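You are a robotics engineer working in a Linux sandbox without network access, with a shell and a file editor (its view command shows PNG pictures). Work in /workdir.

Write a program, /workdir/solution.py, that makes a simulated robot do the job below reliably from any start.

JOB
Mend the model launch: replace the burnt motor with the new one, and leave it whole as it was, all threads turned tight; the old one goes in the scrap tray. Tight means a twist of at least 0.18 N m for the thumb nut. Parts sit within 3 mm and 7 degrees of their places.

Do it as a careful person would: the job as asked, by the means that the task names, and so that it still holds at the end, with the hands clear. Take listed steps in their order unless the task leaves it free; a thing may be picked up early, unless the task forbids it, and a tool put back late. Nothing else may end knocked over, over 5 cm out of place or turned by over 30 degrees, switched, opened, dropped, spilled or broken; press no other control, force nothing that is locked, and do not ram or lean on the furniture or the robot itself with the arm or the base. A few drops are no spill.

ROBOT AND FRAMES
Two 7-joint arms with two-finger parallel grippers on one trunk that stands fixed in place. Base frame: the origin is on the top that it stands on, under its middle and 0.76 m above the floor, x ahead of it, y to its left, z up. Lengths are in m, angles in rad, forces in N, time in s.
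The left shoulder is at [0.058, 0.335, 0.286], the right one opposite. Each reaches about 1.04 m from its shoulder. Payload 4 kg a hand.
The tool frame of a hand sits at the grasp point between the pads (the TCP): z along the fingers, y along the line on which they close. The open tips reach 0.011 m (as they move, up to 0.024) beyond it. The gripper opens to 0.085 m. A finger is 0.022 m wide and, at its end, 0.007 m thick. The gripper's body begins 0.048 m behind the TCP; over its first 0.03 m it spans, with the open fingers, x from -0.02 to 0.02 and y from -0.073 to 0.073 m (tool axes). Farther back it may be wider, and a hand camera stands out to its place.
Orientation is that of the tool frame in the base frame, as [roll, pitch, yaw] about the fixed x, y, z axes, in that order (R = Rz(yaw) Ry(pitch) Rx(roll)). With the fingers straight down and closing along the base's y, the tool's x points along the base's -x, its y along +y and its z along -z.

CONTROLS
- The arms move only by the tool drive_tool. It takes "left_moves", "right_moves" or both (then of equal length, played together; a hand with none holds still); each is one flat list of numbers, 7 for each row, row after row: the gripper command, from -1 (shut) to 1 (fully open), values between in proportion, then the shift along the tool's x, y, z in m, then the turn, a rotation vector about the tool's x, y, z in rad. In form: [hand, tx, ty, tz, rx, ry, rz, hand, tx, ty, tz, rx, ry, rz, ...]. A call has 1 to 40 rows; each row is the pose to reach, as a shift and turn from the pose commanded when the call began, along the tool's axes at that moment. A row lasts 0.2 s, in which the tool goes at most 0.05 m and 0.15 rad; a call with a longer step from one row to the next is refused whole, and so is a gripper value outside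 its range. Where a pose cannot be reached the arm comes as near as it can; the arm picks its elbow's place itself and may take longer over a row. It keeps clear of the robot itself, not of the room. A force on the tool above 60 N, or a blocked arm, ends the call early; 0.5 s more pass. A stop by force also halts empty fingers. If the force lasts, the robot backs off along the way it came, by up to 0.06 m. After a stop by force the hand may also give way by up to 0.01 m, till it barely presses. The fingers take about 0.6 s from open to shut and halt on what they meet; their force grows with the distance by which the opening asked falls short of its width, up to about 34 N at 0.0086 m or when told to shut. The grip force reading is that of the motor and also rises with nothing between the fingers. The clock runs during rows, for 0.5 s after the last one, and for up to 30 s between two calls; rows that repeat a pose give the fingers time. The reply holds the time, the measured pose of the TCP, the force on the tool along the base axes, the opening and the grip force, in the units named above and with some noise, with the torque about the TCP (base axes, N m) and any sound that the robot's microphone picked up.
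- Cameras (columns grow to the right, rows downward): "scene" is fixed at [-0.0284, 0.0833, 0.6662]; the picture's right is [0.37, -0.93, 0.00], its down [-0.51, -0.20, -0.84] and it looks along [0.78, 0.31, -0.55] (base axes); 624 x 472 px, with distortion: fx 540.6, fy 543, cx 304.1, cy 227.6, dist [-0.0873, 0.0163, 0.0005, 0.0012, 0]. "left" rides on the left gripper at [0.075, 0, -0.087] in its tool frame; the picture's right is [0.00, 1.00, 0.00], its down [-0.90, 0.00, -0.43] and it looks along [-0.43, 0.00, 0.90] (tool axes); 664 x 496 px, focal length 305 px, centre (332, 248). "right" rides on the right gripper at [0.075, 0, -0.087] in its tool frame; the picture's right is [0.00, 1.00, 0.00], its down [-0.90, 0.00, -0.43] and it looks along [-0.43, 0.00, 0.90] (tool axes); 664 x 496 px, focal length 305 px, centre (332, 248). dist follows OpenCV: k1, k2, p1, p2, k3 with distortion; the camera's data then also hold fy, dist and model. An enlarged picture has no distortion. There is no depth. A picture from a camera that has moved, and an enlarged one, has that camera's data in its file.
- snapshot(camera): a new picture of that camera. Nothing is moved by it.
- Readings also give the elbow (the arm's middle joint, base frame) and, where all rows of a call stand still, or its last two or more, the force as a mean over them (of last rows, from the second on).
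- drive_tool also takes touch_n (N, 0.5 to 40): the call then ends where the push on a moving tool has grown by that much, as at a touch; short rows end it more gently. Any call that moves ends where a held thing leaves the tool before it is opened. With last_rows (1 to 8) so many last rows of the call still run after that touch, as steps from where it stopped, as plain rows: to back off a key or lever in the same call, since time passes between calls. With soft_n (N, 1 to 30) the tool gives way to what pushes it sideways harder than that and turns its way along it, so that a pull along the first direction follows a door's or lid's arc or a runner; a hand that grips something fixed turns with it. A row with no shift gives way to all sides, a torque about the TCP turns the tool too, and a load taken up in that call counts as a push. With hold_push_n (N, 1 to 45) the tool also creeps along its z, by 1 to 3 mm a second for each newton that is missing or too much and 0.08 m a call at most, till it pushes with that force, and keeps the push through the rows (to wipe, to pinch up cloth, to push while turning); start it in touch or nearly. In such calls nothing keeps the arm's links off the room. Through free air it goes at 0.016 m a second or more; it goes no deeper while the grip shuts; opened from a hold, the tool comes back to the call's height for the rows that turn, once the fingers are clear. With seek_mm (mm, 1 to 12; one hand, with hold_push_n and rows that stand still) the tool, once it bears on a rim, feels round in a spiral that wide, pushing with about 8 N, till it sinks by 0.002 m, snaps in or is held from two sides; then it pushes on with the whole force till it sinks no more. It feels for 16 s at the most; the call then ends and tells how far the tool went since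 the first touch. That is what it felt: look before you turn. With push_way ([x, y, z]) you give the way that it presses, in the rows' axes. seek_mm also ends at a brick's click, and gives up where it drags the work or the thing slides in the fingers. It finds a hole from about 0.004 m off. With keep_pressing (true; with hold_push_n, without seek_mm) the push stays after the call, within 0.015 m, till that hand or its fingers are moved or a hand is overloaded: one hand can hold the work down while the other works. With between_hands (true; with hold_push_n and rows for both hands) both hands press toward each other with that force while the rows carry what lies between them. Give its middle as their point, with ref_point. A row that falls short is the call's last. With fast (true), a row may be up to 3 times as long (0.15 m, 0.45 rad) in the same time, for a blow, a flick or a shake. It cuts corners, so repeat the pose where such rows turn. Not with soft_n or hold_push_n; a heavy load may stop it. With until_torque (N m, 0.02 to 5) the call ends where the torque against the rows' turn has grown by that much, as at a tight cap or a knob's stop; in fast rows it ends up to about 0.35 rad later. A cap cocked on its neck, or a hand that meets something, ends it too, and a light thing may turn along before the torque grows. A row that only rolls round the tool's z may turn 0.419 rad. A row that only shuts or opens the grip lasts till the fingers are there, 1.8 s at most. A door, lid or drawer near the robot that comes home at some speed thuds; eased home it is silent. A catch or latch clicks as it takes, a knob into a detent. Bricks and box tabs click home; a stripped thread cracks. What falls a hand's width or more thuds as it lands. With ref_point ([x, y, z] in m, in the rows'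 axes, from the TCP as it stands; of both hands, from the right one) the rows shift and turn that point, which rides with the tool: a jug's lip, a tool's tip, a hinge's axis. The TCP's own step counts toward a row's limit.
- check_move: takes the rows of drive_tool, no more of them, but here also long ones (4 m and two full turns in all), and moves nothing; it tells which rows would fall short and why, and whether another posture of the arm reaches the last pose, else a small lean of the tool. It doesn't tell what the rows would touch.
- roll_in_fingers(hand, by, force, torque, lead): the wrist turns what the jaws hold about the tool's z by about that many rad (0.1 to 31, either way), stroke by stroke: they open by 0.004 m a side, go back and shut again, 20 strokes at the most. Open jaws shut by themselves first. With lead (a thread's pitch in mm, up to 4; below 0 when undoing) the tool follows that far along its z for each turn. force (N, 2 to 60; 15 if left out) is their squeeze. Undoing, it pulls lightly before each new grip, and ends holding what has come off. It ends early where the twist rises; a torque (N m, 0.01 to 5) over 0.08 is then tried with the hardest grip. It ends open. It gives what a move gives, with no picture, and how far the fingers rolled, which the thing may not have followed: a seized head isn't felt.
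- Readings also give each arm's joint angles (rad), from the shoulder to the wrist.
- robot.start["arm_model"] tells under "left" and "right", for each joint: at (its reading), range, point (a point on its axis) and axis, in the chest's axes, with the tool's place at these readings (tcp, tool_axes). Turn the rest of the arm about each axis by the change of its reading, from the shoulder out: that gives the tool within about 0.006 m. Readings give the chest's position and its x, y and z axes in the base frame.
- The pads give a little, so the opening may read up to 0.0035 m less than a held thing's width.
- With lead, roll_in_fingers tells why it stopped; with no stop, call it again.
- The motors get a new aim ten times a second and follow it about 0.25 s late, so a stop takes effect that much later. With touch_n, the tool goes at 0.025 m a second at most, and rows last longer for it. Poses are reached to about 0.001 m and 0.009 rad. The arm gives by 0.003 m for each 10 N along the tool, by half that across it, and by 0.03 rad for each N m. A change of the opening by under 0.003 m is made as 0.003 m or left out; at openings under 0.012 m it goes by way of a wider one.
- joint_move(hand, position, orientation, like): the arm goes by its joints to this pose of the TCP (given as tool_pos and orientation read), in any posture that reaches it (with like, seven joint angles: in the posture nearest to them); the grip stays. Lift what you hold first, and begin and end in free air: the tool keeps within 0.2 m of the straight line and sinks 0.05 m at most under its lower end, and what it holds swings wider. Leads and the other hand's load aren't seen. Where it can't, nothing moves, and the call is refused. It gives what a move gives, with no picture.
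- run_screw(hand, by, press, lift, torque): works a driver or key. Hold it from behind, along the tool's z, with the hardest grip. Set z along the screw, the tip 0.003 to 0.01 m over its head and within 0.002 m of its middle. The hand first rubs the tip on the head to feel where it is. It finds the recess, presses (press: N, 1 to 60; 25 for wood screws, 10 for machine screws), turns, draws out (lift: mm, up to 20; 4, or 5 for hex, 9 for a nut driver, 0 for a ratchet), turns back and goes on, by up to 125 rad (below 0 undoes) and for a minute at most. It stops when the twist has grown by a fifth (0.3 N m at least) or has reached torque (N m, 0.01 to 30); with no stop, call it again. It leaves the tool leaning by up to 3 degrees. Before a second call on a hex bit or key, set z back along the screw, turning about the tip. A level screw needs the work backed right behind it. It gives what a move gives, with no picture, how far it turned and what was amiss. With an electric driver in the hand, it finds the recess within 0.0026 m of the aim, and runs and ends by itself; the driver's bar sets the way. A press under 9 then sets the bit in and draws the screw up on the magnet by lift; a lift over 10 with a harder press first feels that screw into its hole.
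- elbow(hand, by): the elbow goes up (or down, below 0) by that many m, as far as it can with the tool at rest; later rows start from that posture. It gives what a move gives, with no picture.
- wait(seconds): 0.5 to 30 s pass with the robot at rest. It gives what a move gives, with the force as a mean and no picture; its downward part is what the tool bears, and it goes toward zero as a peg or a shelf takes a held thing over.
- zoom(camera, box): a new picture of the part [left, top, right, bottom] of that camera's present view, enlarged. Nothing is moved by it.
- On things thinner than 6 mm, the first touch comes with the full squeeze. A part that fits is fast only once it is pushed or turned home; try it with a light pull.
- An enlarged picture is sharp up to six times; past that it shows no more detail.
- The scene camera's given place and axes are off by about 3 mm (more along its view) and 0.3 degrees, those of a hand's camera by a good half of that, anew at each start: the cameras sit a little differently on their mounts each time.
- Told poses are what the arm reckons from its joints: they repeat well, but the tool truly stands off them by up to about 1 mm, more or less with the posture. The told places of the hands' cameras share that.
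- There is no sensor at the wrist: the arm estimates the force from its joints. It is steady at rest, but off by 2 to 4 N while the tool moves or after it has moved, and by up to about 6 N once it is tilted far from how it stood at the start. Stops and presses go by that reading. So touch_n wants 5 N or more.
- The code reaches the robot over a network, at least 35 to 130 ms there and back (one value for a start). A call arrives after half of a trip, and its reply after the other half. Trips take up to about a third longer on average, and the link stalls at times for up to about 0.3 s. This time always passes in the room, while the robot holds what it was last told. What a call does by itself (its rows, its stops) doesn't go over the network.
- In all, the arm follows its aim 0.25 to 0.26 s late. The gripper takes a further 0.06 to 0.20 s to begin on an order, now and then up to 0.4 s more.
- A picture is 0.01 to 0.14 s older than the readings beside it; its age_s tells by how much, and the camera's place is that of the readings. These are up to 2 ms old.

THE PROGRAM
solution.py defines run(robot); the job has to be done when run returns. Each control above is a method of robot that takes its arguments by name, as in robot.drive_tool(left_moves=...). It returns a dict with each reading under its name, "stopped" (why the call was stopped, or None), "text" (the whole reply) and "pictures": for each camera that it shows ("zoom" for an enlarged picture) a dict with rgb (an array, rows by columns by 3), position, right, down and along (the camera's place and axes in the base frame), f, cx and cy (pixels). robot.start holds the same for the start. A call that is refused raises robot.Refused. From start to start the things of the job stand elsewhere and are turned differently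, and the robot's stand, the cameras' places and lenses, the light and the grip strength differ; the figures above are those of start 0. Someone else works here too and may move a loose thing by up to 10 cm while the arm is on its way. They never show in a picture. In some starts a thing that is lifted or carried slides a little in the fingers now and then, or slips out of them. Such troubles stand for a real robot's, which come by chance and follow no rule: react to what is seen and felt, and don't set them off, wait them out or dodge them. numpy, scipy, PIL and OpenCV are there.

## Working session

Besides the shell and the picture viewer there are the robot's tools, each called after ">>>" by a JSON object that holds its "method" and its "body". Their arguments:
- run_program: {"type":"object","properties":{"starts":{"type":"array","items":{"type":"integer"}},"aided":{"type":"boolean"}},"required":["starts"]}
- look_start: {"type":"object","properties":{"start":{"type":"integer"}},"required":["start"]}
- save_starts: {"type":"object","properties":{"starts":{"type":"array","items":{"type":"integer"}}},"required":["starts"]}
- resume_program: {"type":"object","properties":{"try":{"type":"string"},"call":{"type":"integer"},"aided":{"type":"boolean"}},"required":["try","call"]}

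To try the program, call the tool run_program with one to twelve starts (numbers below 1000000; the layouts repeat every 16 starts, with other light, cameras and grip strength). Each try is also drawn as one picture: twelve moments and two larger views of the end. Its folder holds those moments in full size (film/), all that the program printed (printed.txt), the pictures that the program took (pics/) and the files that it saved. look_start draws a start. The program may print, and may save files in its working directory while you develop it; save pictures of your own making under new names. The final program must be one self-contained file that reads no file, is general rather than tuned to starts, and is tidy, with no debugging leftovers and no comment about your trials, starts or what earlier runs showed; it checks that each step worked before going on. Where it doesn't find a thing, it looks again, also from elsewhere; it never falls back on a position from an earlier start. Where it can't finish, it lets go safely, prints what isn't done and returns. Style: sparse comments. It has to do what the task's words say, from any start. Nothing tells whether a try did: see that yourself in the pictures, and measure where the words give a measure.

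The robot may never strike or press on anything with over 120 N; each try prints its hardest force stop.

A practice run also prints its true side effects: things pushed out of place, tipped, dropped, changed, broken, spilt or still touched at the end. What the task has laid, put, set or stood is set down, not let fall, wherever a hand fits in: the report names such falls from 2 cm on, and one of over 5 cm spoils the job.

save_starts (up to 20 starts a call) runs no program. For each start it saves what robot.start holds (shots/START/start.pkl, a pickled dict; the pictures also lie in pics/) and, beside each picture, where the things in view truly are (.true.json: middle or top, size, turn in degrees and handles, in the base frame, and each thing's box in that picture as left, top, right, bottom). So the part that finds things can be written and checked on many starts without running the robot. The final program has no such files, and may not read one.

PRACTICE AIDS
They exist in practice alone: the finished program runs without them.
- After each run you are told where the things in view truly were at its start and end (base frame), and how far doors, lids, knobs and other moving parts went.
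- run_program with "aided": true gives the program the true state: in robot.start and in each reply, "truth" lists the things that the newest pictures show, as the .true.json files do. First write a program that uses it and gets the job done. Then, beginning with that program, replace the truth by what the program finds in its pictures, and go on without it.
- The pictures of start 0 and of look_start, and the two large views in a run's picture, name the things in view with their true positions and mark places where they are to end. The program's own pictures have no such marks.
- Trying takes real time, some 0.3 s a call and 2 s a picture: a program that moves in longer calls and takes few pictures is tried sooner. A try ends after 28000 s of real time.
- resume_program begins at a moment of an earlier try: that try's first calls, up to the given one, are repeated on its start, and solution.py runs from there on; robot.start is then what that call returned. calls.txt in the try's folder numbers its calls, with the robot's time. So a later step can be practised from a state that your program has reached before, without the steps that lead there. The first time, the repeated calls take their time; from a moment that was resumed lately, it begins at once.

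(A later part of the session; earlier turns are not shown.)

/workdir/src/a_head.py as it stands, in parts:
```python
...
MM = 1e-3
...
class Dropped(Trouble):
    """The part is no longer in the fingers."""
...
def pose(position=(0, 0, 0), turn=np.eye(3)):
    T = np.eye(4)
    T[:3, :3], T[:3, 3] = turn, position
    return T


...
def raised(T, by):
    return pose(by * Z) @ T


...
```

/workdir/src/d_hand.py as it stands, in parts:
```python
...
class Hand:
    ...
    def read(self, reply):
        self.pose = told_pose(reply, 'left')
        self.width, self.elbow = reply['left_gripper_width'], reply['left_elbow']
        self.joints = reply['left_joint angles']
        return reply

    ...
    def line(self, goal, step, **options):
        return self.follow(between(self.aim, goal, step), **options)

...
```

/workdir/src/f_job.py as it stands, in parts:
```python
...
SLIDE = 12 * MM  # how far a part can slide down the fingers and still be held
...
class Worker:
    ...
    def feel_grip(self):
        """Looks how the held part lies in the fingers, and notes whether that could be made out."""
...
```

```bash
cd /workdir && cat dev/make.sh && wc -l src/*.py && cat src/f_job.py
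```

```text
#!/bin/sh
# make.sh [extra dev files...] : builds solution.py
cd /workdir; cat src/a_head.py src/b_shape.py src/c_view.py src/d_hand.py src/e_bench.py src/f_job.py > solution.py
for f in "$@"; do cat dev/$f.py >> solution.py; done
python3 -c "import ast;ast.parse(open('solution.py').read())" && wc -l solution.py
   90 src/a_head.py
  250 src/b_shape.py
  235 src/c_view.py
  168 src/d_hand.py
  422 src/e_bench.py
  545 src/f_job.py
 1710 total

# ---------------------------------------------------------------- the work

MOUNT = pose((0.075, 0, -0.087), rot(-25.5 * DEG * Y) @ rot(90 * DEG * Z))
LOOKOUTS = [((0.66, 0.44, 0.33), 90), ((0.66, 0.36, 0.33), -90), ((0.6, 0.2, 0.36), 60), ((0.6, 0.58, 0.4), -60)]
FLAT, STEADY = (10, 10, 1, 0.05, 0.05, 5), (3, 3, 0.4, 0.2, 0.2, 5)
FREE, IN_HAND = (10, 10, 10, 20, 20, 20), (3, 0.4, 2, 1.5, 8, 1.5)
NEARBY = 2.5, 2, 1.2, 0.8, 0.6, 0.6
SLIDE = 12 * MM  # how far a part can slide down the fingers and still be held
STROKE = 240 * DEG
LEAD = PITCH * STROKE / (2 * np.pi)
NUT_WIDTH, NUT_SNUG, NUT_OPEN = 0.0263, 0.022, 0.036
TIGHT_TORQUE, PROOF_TORQUE = 0.42, 0.3


class Worker:
    """The left hand with its camera, and what it holds."""

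    def __init__(self, robot):
        self.robot = robot
        self.hand = Hand(robot)
        self.bench = Bench(told_pose(robot.start, 'right'))
        self.mount, self.white = MOUNT, (1, 1, 1)
        self.held = self.grip = self.whole = None
        self.grip_known = False
        self.last_seen = {}
        self.failures = Trouble, robot.Refused

    def travel(self, goal, opening=None, tolerance=2 * MM):
        hand = self.hand
        opening = hand.opening if opening is None else opening
        hand.opening = min(hand.opening, opening)
        if self.held:
            load, step = [(gripper(hand.width), np.eye(4)), (self.held.shape, self.grip)], 0.016
            margin = 6 * MM + (0 if self.grip_known else SLIDE)
        else:
            load, margin, step = [(gripper(hand.opening), np.eye(4))], 12 * MM, 0.035
        hand.follow(self.bench.route(hand.aim, goal, load, margin, step))
        hand.settle(goal, tolerance)
        if opening > hand.opening:
            hand.set_opening(opening)

    # ------------------------------------------------------------ looking

    def view(self, picture, tool):
        blockers = [(gripper(self.hand.width), tool)] + ([(self.held.shape, tool @ self.grip)] if self.held else [])
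        return View(picture, tool @ self.mount, blockers, self.white)

    def snapshot(self):
        self.whole = self.robot.snapshot(camera='left')['pictures']['left']
        return self.whole

    def look(self, target, radius):
        """An enlarged picture of what lies within the radius of the target."""
        whole = self.whole
        size = np.array(whole['rgb'].shape[1::-1])
        local = apply(inv(self.hand.pose @ self.mount), target)
        half = size / size[1] * np.clip(whole['f'] * radius / local[2], size[1] / 12 + 1, size[1] / 2 - 1)
        middle = np.clip((whole['cx'], whole['cy']) + whole['f'] * local[:2] / local[2], half, size - half)
        box = [int(v) for v in (*(middle - half), *(middle + half))]
        return self.view(self.robot.zoom(camera='left', box=box)['pictures']['zoom'], self.hand.pose)

    def look_round(self, target, radius, count, shift=0):
        """Pictures of a spot from several sides, taking those from which the boat does not hide it."""
        stands = []
        for twist in np.arange(-135 + shift % 45, 136, 45) * DEG:
            T = tool_pose(target, bearing(target) + twist) @ pose(-0.25 * MOUNT[:3, 2] - MOUNT[:3, 3])
            T = within_reach(T, target)
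            if reachable(T) and self.bench.gap(gripper(FULL_OPENING), T) > 12 * MM:
                probes = apply(inv(self.bench.boat.pose), target + grid(10, 10, 10, 0) + 8 * MM * Z)
                eye = apply(inv(self.bench.boat.pose) @ T, MOUNT[:3, 3])
                stands.append((twist, T, self.bench.boat.shape.hides(probes, eye).mean()))
        if len(stands) < 2:
            raise Trouble('the camera cannot be brought there')
        now = wrist_angles(self.hand.pose)[1]

        def cost(tour):
            twists = [twist for twist, _, _ in tour]
            return (0.15 * abs(twists[0] - now) + sum(3 * hidden for _, _, hidden in tour)
                    + sum(abs(abs(b - a) - 100 * DEG) for a, b in zip(twists, twists[1:])))

        tours = list(itertools.combinations(stands, min(count, len(stands))))
        views = []
        for _, T, _ in min(tours + [tour[::-1] for tour in tours], key=cost):
            self.travel(T, None if self.held else FULL_OPENING, 5 * MM)
            views.append(self.look(target, radius))
        self.hand.raise_elbow()
        self.track_boat(views)
        return views

    def calibrate(self, pictures):
        """Finds where the camera truly sits from the open fingers."""
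        pads, shifts = pad_shape(), grid(1, 7, 7, 9)
        views = [View(picture, MOUNT) for picture in pictures]
        scores = sum(view.scan(pads, np.eye(4), shifts, 0.55) for view in views)
        T = fit(pads, pose(shifts[scores.argmax()]), views, (3, 3, 4, 0.15, 0.15, 0.15),
                reaches=(1.5, 1.2, 0.8, 0.5, 0.5), prior=np.eye(4))
        self.mount = inv(T) @ MOUNT
        return support(pads, T, views)[0] > 0.7

    def survey(self):
        """Finds the boat, the table, the tray and the new motor, and checks that the drive is whole."""
        bench, boat = self.bench, self.bench.boat
        shots = []
        for position, yaw in LOOKOUTS:
            self.travel(within_reach(tool_pose(position, yaw * DEG)), FULL_OPENING)
            shots.append((self.snapshot(), self.hand.pose))
            if len(shots) > 1 and self.calibrate([picture for picture, _ in shots]):
                views = [self.view(*shot) for shot in shots]
                places = (0.72, 0.42, bench.table) + grid(8, 200, 240, 0)
                sure, T = search(boat.shape, views, boat.turns, places, 8, (10, 10, 10, 0.05, 0.05, 5), count=4)
                if sure > SURE:
                    break
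        else:
            raise Trouble('the launch is not to be seen')
        boat.pose, bench.table = T, T[2, 3]
        beside = apply(T, grid(5, 120, 130, 0))
        colours = np.vstack([view.read(view.rgb, beside[view.shows(beside, bench.others())]) for view in views]) + 1.0
        self.white = np.median(colours / colours[:, 1:2], axis=0)
        views = [self.view(*shot) for shot in shots]
        for thing, cell, height in (bench.tray, 5, 0), (bench.new, 3, 11.5 * MM):
            places = raised(T, height)[:3, 3] + grid(cell, 330, 330, 0)
            places = places[(bench.gaps(places, bench.others()) > 0.01) & views[0].shows(places)]
            sure, U = search(thing.shape, views, turns(range(0, 360, 12)), places, cell, FLAT, bench.others(), 8)
            thing.pose = U if sure > 0.4 else None
        for part in bench.nut, bench.clamp, bench.old:
            part.pose = bench.seat(part)
        self.track_boat(self.look_round(apply(T, (0.03, 0, 0.07)), 0.11, 3), 3)
        for thing in bench.tray, bench.new:
            if thing.pose is None:
                self.locate(thing)
        bench.map_table(views)

    def track_boat(self, views, sag=0.1):
        """Brings the boat's pose up to date, if the pictures show enough of it."""
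        boat, others = self.bench.boat, self.bench.others(self.bench.boat)
        if max(visible_edges(boat.shape, boat.pose, view, others)[1] for view in views) < 0.2:
            return False
        slack = (3, 3, sag, 0.02, 0.02, 1.5)
        T = fit(boat.shape, boat.pose, views, slack, others, NEARBY)
        found = support(boat.shape, T, views, others)[0] > SURE
        if not found and len(views) > 1:
            around = [rot(a * DEG * Z) @ boat.pose[:3, :3] for a in range(-18, 19, 2)]
            T = search(boat.shape, views, around, boat.pose[:3, 3] + grid(3, 105, 105, 0), 3, slack, count=2)[1]
            sure, shown = support(boat.shape, T, views, others)
            found = sure > SURE and shown > 0.4
        if found:
            self.bench.move_boat(T)
        return found

    def check_boat(self, target):
        """Takes a close look at the boat from where the hand is. If it has gone, looks round for it and says no."""
        if self.track_boat([self.look(target, 0.075)], 0.5):
            return True
        self.look_round(raised(self.bench.boat.pose, 0.07)[:3, 3], 0.16, 3)
        return False

    def spot(self, thing, views, centre, radius, hint):
        """The likeliest pose of a thing within the radius, with its credit; a steady pose is preferred."""
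        bench, others = self.bench, self.bench.others(thing)
        hints = [] if hint is None else [hint]
        places = bench.resting_places(thing, views, centre, radius)
        found = [search(thing.shape, views, thing.turns, places, 3, FREE if thing.rests else FLAT, others, hints=hints)]
        for guess in (hints + [found[0][1]] if thing.rests else []):
            for T in bench.steady_poses(thing, guess):
                T = fit(thing.shape, T, views, STEADY, others, NEARBY)
                found.append((1.12 * credit(thing.shape, T, views, others), T))
        return max(found, key=lambda pair: pair[0])

    def locate(self, thing):
        """Finds a thing: where it should be, then round there, then all over the bench."""
        bench, close = self.bench, thing.shape.radius + 0.035
        if thing.pose is not None:
            views = self.look_round(thing.pose[:3, 3], close, 2)
            expected, thing.pose = thing.pose, None
            self.last_seen[thing] = expected[:3, 3]
            sure, T = self.spot(thing, views, expected[:3, 3], 0.02, expected)
            if sure > (LIKELY if np.linalg.norm((T - expected)[:3, 3]) < 3 * MM else SURE):
                thing.pose = T
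                return views
        near, best = self.last_seen.get(thing, bench.boat.pose[:3, 3]), (0,)
        stations = [apply(bench.boat.pose, (x, y, 0.03)) for y in (0, -0.16) for x in (0.05, -0.11, 0.16)]
        stations.sort(key=lambda station: np.linalg.norm(station - near))
        for tries, station in enumerate([near, near] + stations):
            station = np.r_[station[:2], bench.table + 0.03]
            views = self.look_round(station, 0.12, 3, 20 * tries)
            sure, T = self.spot(thing, views, station, 0.13, None)
            if 0.25 < sure < SURE + 0.15:
                views = self.look_round(T[:3, 3], close, 3, 20 * tries + 10)
                sure, T = self.spot(thing, views, T[:3, 3], 0.03, T)
            best = max(best, (sure, T, views), key=lambda found: found[0])
            if sure > SURE:
                break
        if best[0] < LIKELY:
            raise Stuck(f'the {thing.name} is not to be seen')
        thing.pose = best[1]
        return best[2]

    def feel_grip(self):
        """Looks how the held part lies in the fingers, and notes whether that could be made out."""
        part, tool = self.held, self.hand.pose
        view = self.look(apply(tool, self.grip[:3, 3]), part.shape.radius + 0.008)
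        view.blockers = view.blockers[:1]
        expected, found = tool @ self.grip, []
        for x, z, a in itertools.product((0, -5, 5), (0, 5), (0, -12, 12)):
            T = tool @ pose(self.grip[:3, 3] + np.array([x, 0, z]) * MM, rot(a * DEG * Y) @ self.grip[:3, :3])
            T = fit(part.shape, T, [view], IN_HAND, reaches=(3, 2, 1.2, 0.8, 0.5, 0.5), axes=tool[:3, :3])
            slide = inv(expected) @ T
            doubt = 15 * np.linalg.norm(slide[:3, 3]) + 0.3 * np.linalg.norm(rotvec(slide))
            found.append((credit(part.shape, T, [view]) - doubt, T))
        sure, T = max(found, key=lambda pair: pair[0])
        self.grip_known = sure > LIKELY
        if self.grip_known:
            self.grip = inv(tool) @ T

    # ------------------------------------------------------------ handling

    def pick(self, part, grasp, width, opening):
        bench, hand = self.bench, self.hand
        seated = bench.seated(part)
        self.travel(backed(grasp, APPROACH), opening)
        before = part.pose
        view = self.look(before[:3, 3], 0.07)
        if bench.aboard(part):
            self.track_boat([view], 0.5)
        T = fit(part.shape, part.pose, [view], (1.5, 1.5, 0.3, 0.3, 0.3, 2), bench.others(part), (2, 1.5, 1, 0.6))
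        if credit(part.shape, T, [view], bench.others(part)) < SURE - 0.15:
            raise Trouble('it is not where it was')
        part.pose = T
        grasp = pose(T[:3, 3] - before[:3, 3]) @ grasp
        if hand.line(backed(grasp, 0.025), 0.005, touch_n=8):
            raise Trouble('something is in the way of the hand')
        hand.settle(backed(grasp, 0.025), 0.8 * MM)
        if hand.line(grasp, 0.003, touch_n=8):
            if apply(inv(grasp), hand.pose[:3, 3])[2] < -4 * MM:
                raise Trouble('something is in the way of the fingers')
            hand.line(backed(hand.aim, 0.7 * MM), 0.003)
        self.close_on(part, width)
        goal = within_reach(raised(hand.aim, part.lift + SLIDE) if seated else backed(hand.aim, 0.015))
        if hand.line(goal, 0.004, touch_n=12) or goal[2, 3] - hand.pose[2, 3] > 4 * MM:
            raise Trouble('it is caught on something')

    def close_on(self, part, width):
        """Shuts the fingers, which centre the part and as a rule square it to the pads."""
        hand = self.hand
        height = hand.pose[2, 3]
        for opening in np.arange(width - 9 * MM, 0.03, -9 * MM):
            hand.set_opening(opening)
            if hand.pose[2, 3] - height > 2.5 * MM:
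                raise Trouble('the fingertips bear on something')
            if hand.width > opening + 3 * MM:
                break
        hand.set_opening(0)
        if not min(size for *_, size in part.grips) - 4 < hand.width / MM < width / MM + 3:
            raise Trouble('the fingers missed it')
        grip = inv(hand.pose) @ part.pose
        faces = [(angle(Y, side * grip[:3, :3] @ axis), side * grip[:3, :3] @ axis, middle)
                 for _, axis, middle, size in part.grips for side in (1, -1) if -4 < hand.width / MM - size < 2.5]
        askew, closing, middle = min(faces, key=lambda face: face[0], default=(np.inf, None, None))
        if askew < (20 if hand.width > width - 4 * MM else 60) * DEG:
            grip[:3, :3] = rot(swing(closing, Y)) @ grip[:3, :3]
            grip[1, 3] -= apply(grip, np.multiply(middle, MM))[1]
        self.held, self.grip, part.pose = part, grip, None

    def let_go(self, rise=0.035, opening=None):
        """Opens the fingers a little and draws them back."""
        hand = self.hand
        if self.held:
            self.held.pose, self.held = hand.pose @ self.grip, None
        hand.set_opening(opening or max(opening_for(hand.width + 1 * MM), hand.opening))
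        hand.line(within_reach(backed(hand.aim, rise)), 0.008)

    def lower(self, T, leeway):
        """Goes down to the pose by touch. False if the hand is held up above it."""
        for force in (6, 10):
            self.hand.line(raised(T, -2.5 * MM), 0.002, touch_n=force)
            if self.hand.pose[2, 3] - T[2, 3] < leeway:
                return True
        return False

    def put(self, goal):
        """Sets the held part in its seat, in the tray or on the table."""
        bench, hand, part = self.bench, self.hand, self.held
        above, misses = None, 0
        self.feel_grip()
        for _ in range(14):
            if hand.width < 5 * MM:
                raise Dropped('the fingers are empty')
            near = apply(hand.pose, self.grip[:3, 3])
            aim = goal if misses < 4 and (self.grip_known or goal == 'tray') else 'table'
            found = bench.placing(part, self.grip, hand.width + 1 * MM, aim, near)[1]
            if not found:
                break
            T, kind = found
            spare = 0 if self.grip_known else SLIDE
            hover = raised(T, {'seat': part.lift + 3 * MM, 'tray': 0.032, 'table': 0.012}[kind] + spare)
            if above != kind or np.linalg.norm(hover[:3, 3] - hand.pose[:3, 3]) > 4 * MM:
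                self.travel(hover)
                above = kind
                if kind == 'seat':
                    self.feel_grip()
                    misses += not self.check_boat(bench.seat(part)[:3, 3])
                    continue
                if kind == 'tray':
                    self.check_tray([self.look(bench.tray.pose[:3, 3], 0.1)])
                    continue
            if kind == 'seat' and misses:
                T = pose(rot(2.3 * misses * Z) @ X * 0.9 * MM) @ T
            hand.settle(raised(T, hover[2, 3] - T[2, 3]), 0.4 * MM if kind == 'seat' else 2 * MM)
            if self.lower(T, part.short + (misses > 1) * MM if kind == 'seat' else 6 * MM + spare):
                return self.let_go()
            if hand.line(hover, 0.004, touch_n=12):
                raise Trouble('it is caught on something')
            above, misses = None, misses + 1
            if kind == 'table':
                bench.room[np.linalg.norm((bench.cells - T[:3, 3])[:, :2], axis=1) < 0.03] = 0
            self.feel_grip()
        raise Trouble('it cannot be set down')

    def check_tray(self, views):
        tray, others = self.bench.tray, self.bench.others(self.bench.tray)
        T = fit(tray.shape, tray.pose, views, FLAT, others, (5, 4, 2.5, 1.5, 1, 1))
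        if credit(tray.shape, T, views, others) > LIKELY:
            tray.pose = T
        else:
            self.locate(tray)

    def drag(self, part):
        """Draws a part that no grip fits along under the shut fingertips."""
        hand = self.hand
        T, shift = self.bench.dragging(part)
        self.travel(backed(T, 0.03), 0, 0.8 * MM)
        if hand.line(raised(T, -8 * MM), 0.002, touch_n=6) and hand.pose[2, 3] - T[2, 3] < 4 * MM:
            hand.line(raised(hand.aim, -1.7 * MM), 0.002)
            hand.line(pose(shift) @ hand.aim, 0.003, touch_n=12)
            part.pose = pose(shift) @ part.pose
        hand.line(within_reach(backed(hand.aim, 0.035)), 0.008)

    def recover(self, trouble):
        """Leaves the hand empty and clear after a step has failed."""
        hand = self.hand
        if self.held and (isinstance(trouble, Dropped) or hand.width < 5 * MM):
            self.last_seen[self.held], self.held = apply(hand.pose, self.grip[:3, 3]), None
        if self.held:
            with contextlib.suppress(*self.failures):
                hand.line(at_height(hand.aim, self.bench.table), 0.003, touch_n=6)
        for _ in range(2):
            with contextlib.suppress(*self.failures):
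                self.let_go()
                break
        with contextlib.suppress(*self.failures):
            hand.untangle()

    def arrived(self, part, goal):
        bench = self.bench
        if goal == 'tray' and bench.tray.pose is None:
            self.locate(bench.tray)
        views = self.locate(part)
        if goal == 'tray' and bench.ashore(part):
            self.check_tray(views)
        return {'seat': bench.seated, 'tray': bench.in_tray, 'table': bench.ashore}[goal](part)

    def bring(self, part, goal):
        """Takes a part to its goal by as many grips as it needs; one that has fallen there is set down anew."""
        bench, failures, fallen = self.bench, 0, False
        for attempt in range(16):
            try:
                if self.arrived(part, goal) and not (fallen and goal != 'table' and bench.plan(part, goal, 0)):
                    return
                fallen = False
                if part is bench.nut and bench.seated(part):
                    self.unscrew()
                elif grasp := bench.plan(part, goal, 2 * failures + 0.5 * max(attempt - 3, 0)):
                    self.pick(part, *grasp)
                else:
                    self.drag(part)
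                    failures += 1
                    continue
                self.put(goal)
            except self.failures as trouble:
                print(f'{part.name}: {trouble}')
                fallen = isinstance(trouble, Dropped)
                failures += 4 if isinstance(trouble, Stuck) else 0 if fallen else 1
                self.recover(trouble)
                if failures > 7:
                    break
        raise Trouble(f'the {part.name} could not be brought to the {goal}')

    def take_off(self, part):
        """Parks a part on the table; one that has fallen into the hull may stay there till there is more room."""
        try:
            self.bring(part, 'table')
        except Trouble:
            if part.pose is not None and self.bench.seated(part):
                raise

    def clear_hull(self):
        bench = self.bench
        for part in bench.clamp, bench.nut:
            if part.pose is None or bench.aboard(part):
                self.bring(bench.new, 'table')
                self.bring(part, 'table')

    # ------------------------------------------------------------ the thread

    def straddle_nut(self, twist):
        """Brings the open fingers round the nut on its stud, square to its flats, with the wrist twisted so."""
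        bench, hand, nut = self.bench, self.hand, self.bench.nut
        yaw = bearing(nut.pose[:3, 3])
        yaw += wrap(12 * (heading(nut.pose) + 15 * DEG - yaw)) / 12

        def grasp():
            middle = np.r_[bench.boat.pose[:2, 3], nut.pose[2, 3]]
            return backed(tool_pose(middle, yaw), tip_length(NUT_WIDTH) - 7 * MM)

        self.travel(raised(grasp(), 0.028), NUT_OPEN)
        if not self.check_boat(nut.pose[:3, 3]):
            raise Trouble('the launch is not where it was')
        hand.settle(raised(grasp(), 0.02), 0.5 * MM)
        if hand.line(grasp(), 0.003, touch_n=8) and hand.pose[2, 3] - grasp()[2, 3] > 3 * MM:
            raise Trouble('something is in the way of the fingers')
        hand.spin(-twist)

    def unscrew(self):
        """Undoes the nut stroke by stroke till it follows a light pull, and lifts it off."""
        bench, hand, nut = self.bench, self.hand, self.bench.nut
        self.straddle_nut(-STROKE / 2)
        risen = max(nut.pose[2, 3] - bench.seat(nut)[2, 3], 0)
        below = apply(inv(hand.pose), nut.pose[:3, 3])[2]
        for stroke in range(16):
            hand.set_opening(NUT_SNUG if stroke else 0)
            if not NUT_WIDTH - 4 * MM < hand.width < NUT_WIDTH + 3 * MM:
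                raise Trouble('the fingers missed it')
            hand.spin(-STROKE)
            if risen < THREAD - LEAD / 2:
                hand.line(raised(hand.aim, LEAD), 0.003)
                risen += LEAD
            if risen > THREAD - 1.5 * LEAD and self.follows():
                nut.pose = hand.pose @ pose(below * Z, DOWN @ rot(15 * DEG * Z))
                self.close_on(nut, NUT_WIDTH)
                if hand.line(within_reach(raised(hand.aim, nut.lift + SLIDE)), 0.003, touch_n=15):
                    raise Trouble('it is caught on the thread')
                return
            hand.set_opening(NUT_OPEN)
            hand.spin(STROKE)
        raise Trouble('it does not come off')

    def follows(self):
        """Whether the nut between the fingers comes up with a light pull, at once or as the pull is eased."""
        hand = self.hand
        aim, height = hand.aim, hand.pose[2, 3]
        for goal in raised(aim, 3 * MM), aim:
            hand.line(goal, 0.003)
            if hand.pose[2, 3] - height > 2 * MM:
                return True
        return False

    def tighten(self):
        """Runs the nut down its thread and turns it tight. True if the wrist felt it go tight."""
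        bench, hand, nut = self.bench, self.hand, self.bench.nut
        self.straddle_nut(STROKE / 2)
        strokes = int((min(nut.pose[2, 3] - bench.seat(nut)[2, 3], THREAD) - 0.5 * MM) / LEAD)
        for _ in range(strokes):
            hand.set_opening(NUT_SNUG)
            aim = hand.aim
            if hand.spin(STROKE, until_torque=0.3):
                break
            hand.set_opening(NUT_OPEN)
            hand.spin(-STROKE)
            hand.line(raised(aim, -LEAD), 0.003)
        hand.set_opening(NUT_OPEN)
        hand.line(tool_pose(np.r_[bench.boat.pose[:2, 3], hand.aim[2, 3]], bearing(hand.aim[:3, 3])), 0.003)
        for _ in range(5):
            reply = self.robot.roll_in_fingers(hand='left', by=12, force=20, lead=PITCH / MM, torque=TIGHT_TORQUE)
            hand.read(reply)
            hand.aim = hand.pose
            if tight := 'torque asked' in reply['text'] and self.resists():
                break
        self.let_go(0.03, NUT_OPEN + 4 * MM)
        return tight

    def resists(self):
        """Whether the nut between the fingers stands a test twist without turning."""
        hand = self.hand
        hand.set_opening(0)
        firm = hand.drive([(np.zeros(3), i * 1.5 * DEG * Z) for i in range(1, 11)], until_torque=PROOF_TORQUE)
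        hand.set_opening(NUT_OPEN)
        return firm

    def fasten(self):
        bench, nut = self.bench, self.bench.nut
        for _ in range(4):
            self.bring(nut, 'seat')
            try:
                tight = self.tighten()
                if self.arrived(nut, 'seat') and tight and nut.pose[2, 3] - bench.seat(nut)[2, 3] < THREAD / 2:
                    return
                raise Trouble('it has not gone tight on the clamp')
            except self.failures as trouble:
                print(f'{nut.name}: {trouble}')
                self.recover(trouble)
        raise Trouble('the thumb nut could not be tightened')

    def inspect(self):
        """Sees that the clamp and the half-hidden motor have kept their seats, and the old motor its tray."""
        bench = self.bench
        views = self.look_round((bench.clamp.pose + bench.new.pose)[:3, 3] / 2, 0.07, 3)
        for part in bench.clamp, bench.new:
            others = bench.others(part)
            part.pose = fit(part.shape, part.pose, views, STEADY, others, NEARBY)
            seen = bench.seated(part) and credit(part.shape, part.pose, views, others) > LIKELY - 0.05
            if not (seen or self.arrived(part, 'seat')):
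                raise Trouble(f'the {part.name} has left its seat')
        self.bring(bench.old, 'tray')


def run(robot):
    worker = Worker(robot)
    bench, home = worker.bench, worker.hand.pose
    steps = [('find the launch, the tray and the new motor', worker.survey),
             ('take off the thumb nut', lambda: worker.take_off(bench.nut)),
             ('take off the clamp', lambda: worker.take_off(bench.clamp)),
             ('put the burnt motor in the scrap tray', lambda: worker.bring(bench.old, 'tray')),
             ('see that nothing lies loose in the hull', worker.clear_hull),
             ('fit the new motor', lambda: worker.bring(bench.new, 'seat')),
             ('put the clamp back', lambda: worker.bring(bench.clamp, 'seat')),
             ('tighten the thumb nut', worker.fasten),
             ('look the work over', worker.inspect)]
    done = 0
    for _ in range(2):
        done = min(done, 1)
        try:
            for _, step in steps[done:]:
                step()
                done += 1
            break
        except Exception as trouble:
            print(f'Could not {steps[done][0]}: {trouble}')
            worker.recover(trouble)
    try:
        worker.travel(home, FULL_OPENING, 5 * MM)
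    except worker.failures as trouble:
        print(f'The hand is not back at its place: {trouble}')
    left = '; '.join(name for name, _ in steps[done:])
    print(f'Not done: {left}.' if left else 'The launch is mended.')
```

```bash
cd /workdir && cp -r src old/src_v23_before_edits && python3 - <<'E'
p='src/f_job.py'
s=open(p).read()
old='''    def lower(self, T, leeway):
        """Goes down to the pose by touch. False if the hand is held up above it."""
        for force in (6, 10):
            self.hand.line(raised(T, -2.5 * MM), 0.002, touch_n=force)
            if self.hand.pose[2, 3] - T[2, 3] < leeway:
'''
new='''    def check_held(self):
        if self.hand.width < 5 * MM:
            raise Dropped('the fingers are empty')

    def lower(self, T, leeway):
        """Goes down to the pose by touch. False if the hand is held up above it."""
        for force in (6, 10):
            self.hand.line(raised(T, -2.5 * MM), 0.002, touch_n=force)
            self.check_held()
            if self.hand.pose[2, 3] - T[2, 3] < leeway:
'''
assert old in s; s=s.replace(old,new)
old='''        """Sets the held part in its seat, in the tray or on the table."""
        bench, hand, part = self.bench, self.hand, self.held
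        above, misses = None, 0
        self.feel_grip()
        for _ in range(14):
            if hand.width < 5 * MM:
                raise Dropped('the fingers are empty')
'''
new='''        """Sets the held part in its seat, in the tray or on the table. One that has slid far is not fitted so."""
        bench, hand, part = self.bench, self.hand, self.held
        above, misses, taken = None, 0, self.grip
        self.feel_grip()
        if goal == 'seat' and (self.grip - taken)[2, 3] > SLIDE / 2:
            goal = 'table'
        for _ in range(14):
            self.check_held()
'''
assert old in s; s=s.replace(old,new)
open(p,'w').write(s)
E
dev/make.sh && grep -c "truth\|pickle\|_log\|open(\|DRILL" solution.py; awk 'length>120' solution.py | wc -l; cat src/a_head.py src/d_hand.py
```

```text
1716 solution.py
0
0
"""Replaces the burnt motor of the model launch, with the left arm and its camera.

Poses are 4 x 4 matrices in the base frame. Shapes are written in millimetres and kept in metres.
"""
import contextlib
import dataclasses
import functools
import itertools

import cv2
import numpy as np
from numpy.lib.stride_tricks import sliding_window_view
from scipy.spatial.transform import Rotation

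X, Y, Z = np.eye(3)
MM = 1e-3
DEG = np.pi / 180


class Trouble(Exception):
    """A step did not go as planned."""


class Dropped(Trouble):
    """The part is no longer in the fingers."""


class Stuck(Trouble):
    """Trying the same again is of little use."""


# ---------------------------------------------------------------- poses

def rot(vector):
    return Rotation.from_rotvec(vector).as_matrix()


def rotvec(matrix):
    return Rotation.from_matrix(matrix[:3, :3]).as_rotvec()


def pose(position=(0, 0, 0), turn=np.eye(3)):
    T = np.eye(4)
    T[:3, :3], T[:3, 3] = turn, position
    return T


def inv(T):
    return pose(-T[:3, :3].T @ T[:3, 3], T[:3, :3].T)


def apply(T, points):
    return np.asarray(points) @ T[:3, :3].T + T[:3, 3]


def unit(v):
    return v / np.maximum(np.linalg.norm(v, axis=-1, keepdims=True), 1e-12)


def angle(a, b):
    return float(np.arccos(np.clip(unit(a) @ unit(b), -1, 1)))


def wrap(a):
    return (a + np.pi) % (2 * np.pi) - np.pi


def heading(T):
    return float(np.arctan2(T[1, 0], T[0, 0]))


def swing(a, b):
    """The shortest rotation that takes direction a to direction b, as a vector."""
    axis = np.cross(a, b)
    if np.linalg.norm(axis) < 1e-9:
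        axis = np.cross(a, X if abs(a[0]) < 0.9 else Y)
    return unit(axis) * angle(a, b)


def raised(T, by):
    return pose(by * Z) @ T


def backed(T, by):
    return T @ pose(-by * Z)


def at_height(T, z):
    return raised(T, z - T[2, 3])


# ---------------------------------------------------------------- the arm

SHOULDER = np.array([0.058, 0.335, 0.286])
UPPER_ARM, FOREARM, WRIST_TO_TCP = 0.421, 0.314, 0.31
WRIST_REACH = 0.722
FULL_OPENING = 0.085
DOWN = np.diag([1.0, -1.0, -1.0])
USUAL_POSTURE = [0, 0.5, 0, 1.3, 0, 1.3, 0]


def tool_pose(position, yaw, lean=(0, 0, 0)):
    """Fingers down with the camera on the side given by yaw, then leant by a level rotation vector."""
    return pose(position, rot(lean) @ rot(yaw * Z) @ DOWN)


def told_pose(reply, side):
    return pose(reply[side + '_tool_pos'], Rotation.from_euler('xyz', reply[side + '_orientation']).as_matrix())


def bearing(position):
    return float(np.arctan2(position[1] - SHOULDER[1], position[0] - SHOULDER[0]))


def distance_out(position):
    return np.linalg.norm((position - SHOULDER)[..., :2], axis=-1)


def lean_of(T):
    return angle(-Z, T[:3, 2])


def to_wrist(T):
    return T[:3, 3] - WRIST_TO_TCP * T[:3, 2] - SHOULDER


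def forearm(T):
    """The direction of the forearm when the elbow is up."""
    line = to_wrist(T)
    length = np.linalg.norm(line)
    dip = np.arccos(np.clip((FOREARM ** 2 + length ** 2 - UPPER_ARM ** 2) / (2 * FOREARM * length), -1, 1))
    return np.cos(dip) * line / length + np.sin(dip) * unit(np.cross(np.cross(Z, line), line))


def wrist_angles(T):
    """How far the wrist is bent and twisted when the elbow is up."""
    x, y, z = forearm(T) @ T[:3, :3]
    return np.arccos(np.clip(z, -1, 1)), np.arctan2(y, x)


def reachable(T, spare=0.0):
    """Whether the arm gets there with its wrist bent the usual way, and not near straight, where it would flip."""
    if np.linalg.norm(to_wrist(T)) > WRIST_REACH - spare:
        return False
    inward = np.cross(unit(np.cross(Z, to_wrist(T))), forearm(T))
    bend, twist = wrist_angles(T)
    return T[:3, 2] @ inward > 0.26 and bend < 110 * DEG and abs(twist) < 155 * DEG


def within_reach(T, pivot=None):
    """The pose, leant outward about the pivot by as little as the arm needs."""
    pivot = T[:3, 3] if pivot is None else pivot
    notch = pose(pivot, rot(rot(bearing(pivot) * Z) @ -Y * DEG)) @ pose(-pivot)
    for _ in range(60):
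        if np.linalg.norm(to_wrist(T)) <= WRIST_REACH:
            break
        T = notch @ T
    return T


def between(start, goal, step):
    """Poses a row apart from start to goal, twisting the way round that the wrist allows."""
    lean, final_lean = swing(-Z, start[:3, 2]), swing(-Z, goal[:3, 2])
    yaw = heading(rot(-lean) @ start[:3, :3])
    spin = wrist_angles(goal)[1] - wrist_angles(start)[1]
    spin += wrap(heading(rot(-final_lean) @ goal[:3, :3]) - yaw - spin)
    shift, tip = goal[:3, 3] - start[:3, 3], final_lean - lean
    count = int(max(np.linalg.norm(shift) / step, abs(spin) / 0.14 + np.linalg.norm(tip) / 0.1)) + 1
    return [tool_pose(start[:3, 3] + s * shift, yaw + s * spin, lean + s * tip)
            for s in np.arange(1, count + 1) / count]


class Hand:
    def __init__(self, robot):
        self.robot = robot
        self.read(robot.start)
        self.aim = self.pose
        self.opening = FULL_OPENING

    def read(self, reply):
        self.pose = told_pose(reply, 'left')
        self.width, self.elbow = reply['left_gripper_width'], reply['left_elbow']
        self.joints = reply['left_joint angles']
        return reply

    def drive(self, steps, **options):
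        """Runs rows of (shift, turn) from the present aim. True if a touch or a torque ended them."""
        grip = 2 * self.opening / FULL_OPENING - 1
        rows = [float(v) for shift, turn in steps for v in (grip, *shift, *turn)]
        reply = self.read(self.robot.drive_tool(left_moves=rows, **options))
        self.aim = self.aim @ pose(steps[-1][0], rot(steps[-1][1]))
        stopped = reply['stopped'] or ('out of reach' in reply['text'] and 'the pose is out of reach')
        if not stopped:
            return False
        self.aim = self.pose
        if 'left the tool' in stopped:
            raise Dropped('the part slipped out of the fingers')
        if 'asked' not in stopped:
            raise Trouble(stopped)
        return True

    def follow(self, path, **options):
        while path:
            steps = []
            for T in inv(self.aim) @ np.array(path[:40]):
                steps.append((T[:3, 3], rotvec(T)))
                if np.linalg.norm(steps[-1][1]) > 2.7:
                    break
            if self.drive(steps, **options):
                return True
            path = path[len(steps):]
        return False

    def line(self, goal, step, **options):
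        return self.follow(between(self.aim, goal, step), **options)

    def settle(self, goal, tolerance=2 * MM):
        """Takes out what the fingertips miss a pose in free air by; the last bit in part steps, as the joints jump."""
        tips = tip_length(self.width) * Z
        for _ in range(9):
            error = inv(goal) @ self.pose
            miss = apply(error, tips) - tips
            close = np.linalg.norm(miss) < 2 * MM + tolerance and np.linalg.norm(rotvec(error)) < 0.012 + 8 * tolerance
            self.aim = goal @ pose(miss) if close else self.pose
            if close and np.linalg.norm(miss * [1, 1, 0.4]) < tolerance:
                return
            self.line(goal @ pose(0.4 * miss) if close else goal, 0.02)
        if np.linalg.norm((goal - self.pose)[:3, 3]) > 3 * MM:
            raise Trouble('the arm does not reach its aim')

    def raise_elbow(self):
        """Lifts the elbow if it has drifted aside, where the wrist would run short of travel."""
        sag = (SHOULDER + to_wrist(self.pose) - FOREARM * forearm(self.pose) - self.elbow)[2]
        if sag > 0.025:
            self.read(self.robot.elbow(hand='left', by=float(sag)))
            self.aim = self.pose

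    def untangle(self):
        """If the wrist has flipped or is near its stops: rises, and goes by the joints to the usual posture."""
        if abs(self.joints[4]) < 2 and 0.1 < self.joints[5] < 2 and abs(self.joints[6]) < 3:
            return
        for _ in range(15):
            if self.pose[2, 3] < 0.27:
                with contextlib.suppress(Trouble):
                    self.line(within_reach(raised(self.aim, 0.035)), 0.04)
        if self.pose[2, 3] > 0.2:
            self.read(self.robot.joint_move(hand='left', position=[0.5, 0.335, 0.3], orientation=[np.pi, 0, 0],
                                            like=USUAL_POSTURE))
            self.aim = self.pose

    def set_opening(self, opening):
        self.opening = float(np.clip(opening, 0, FULL_OPENING))
        self.drive([(np.zeros(3), np.zeros(3))])

    def spin(self, by, **options):
        count = int(abs(by) / 0.415) + 1
        return self.drive([(np.zeros(3), by * i / count * Z) for i in range(1, count + 1)], **options)
```

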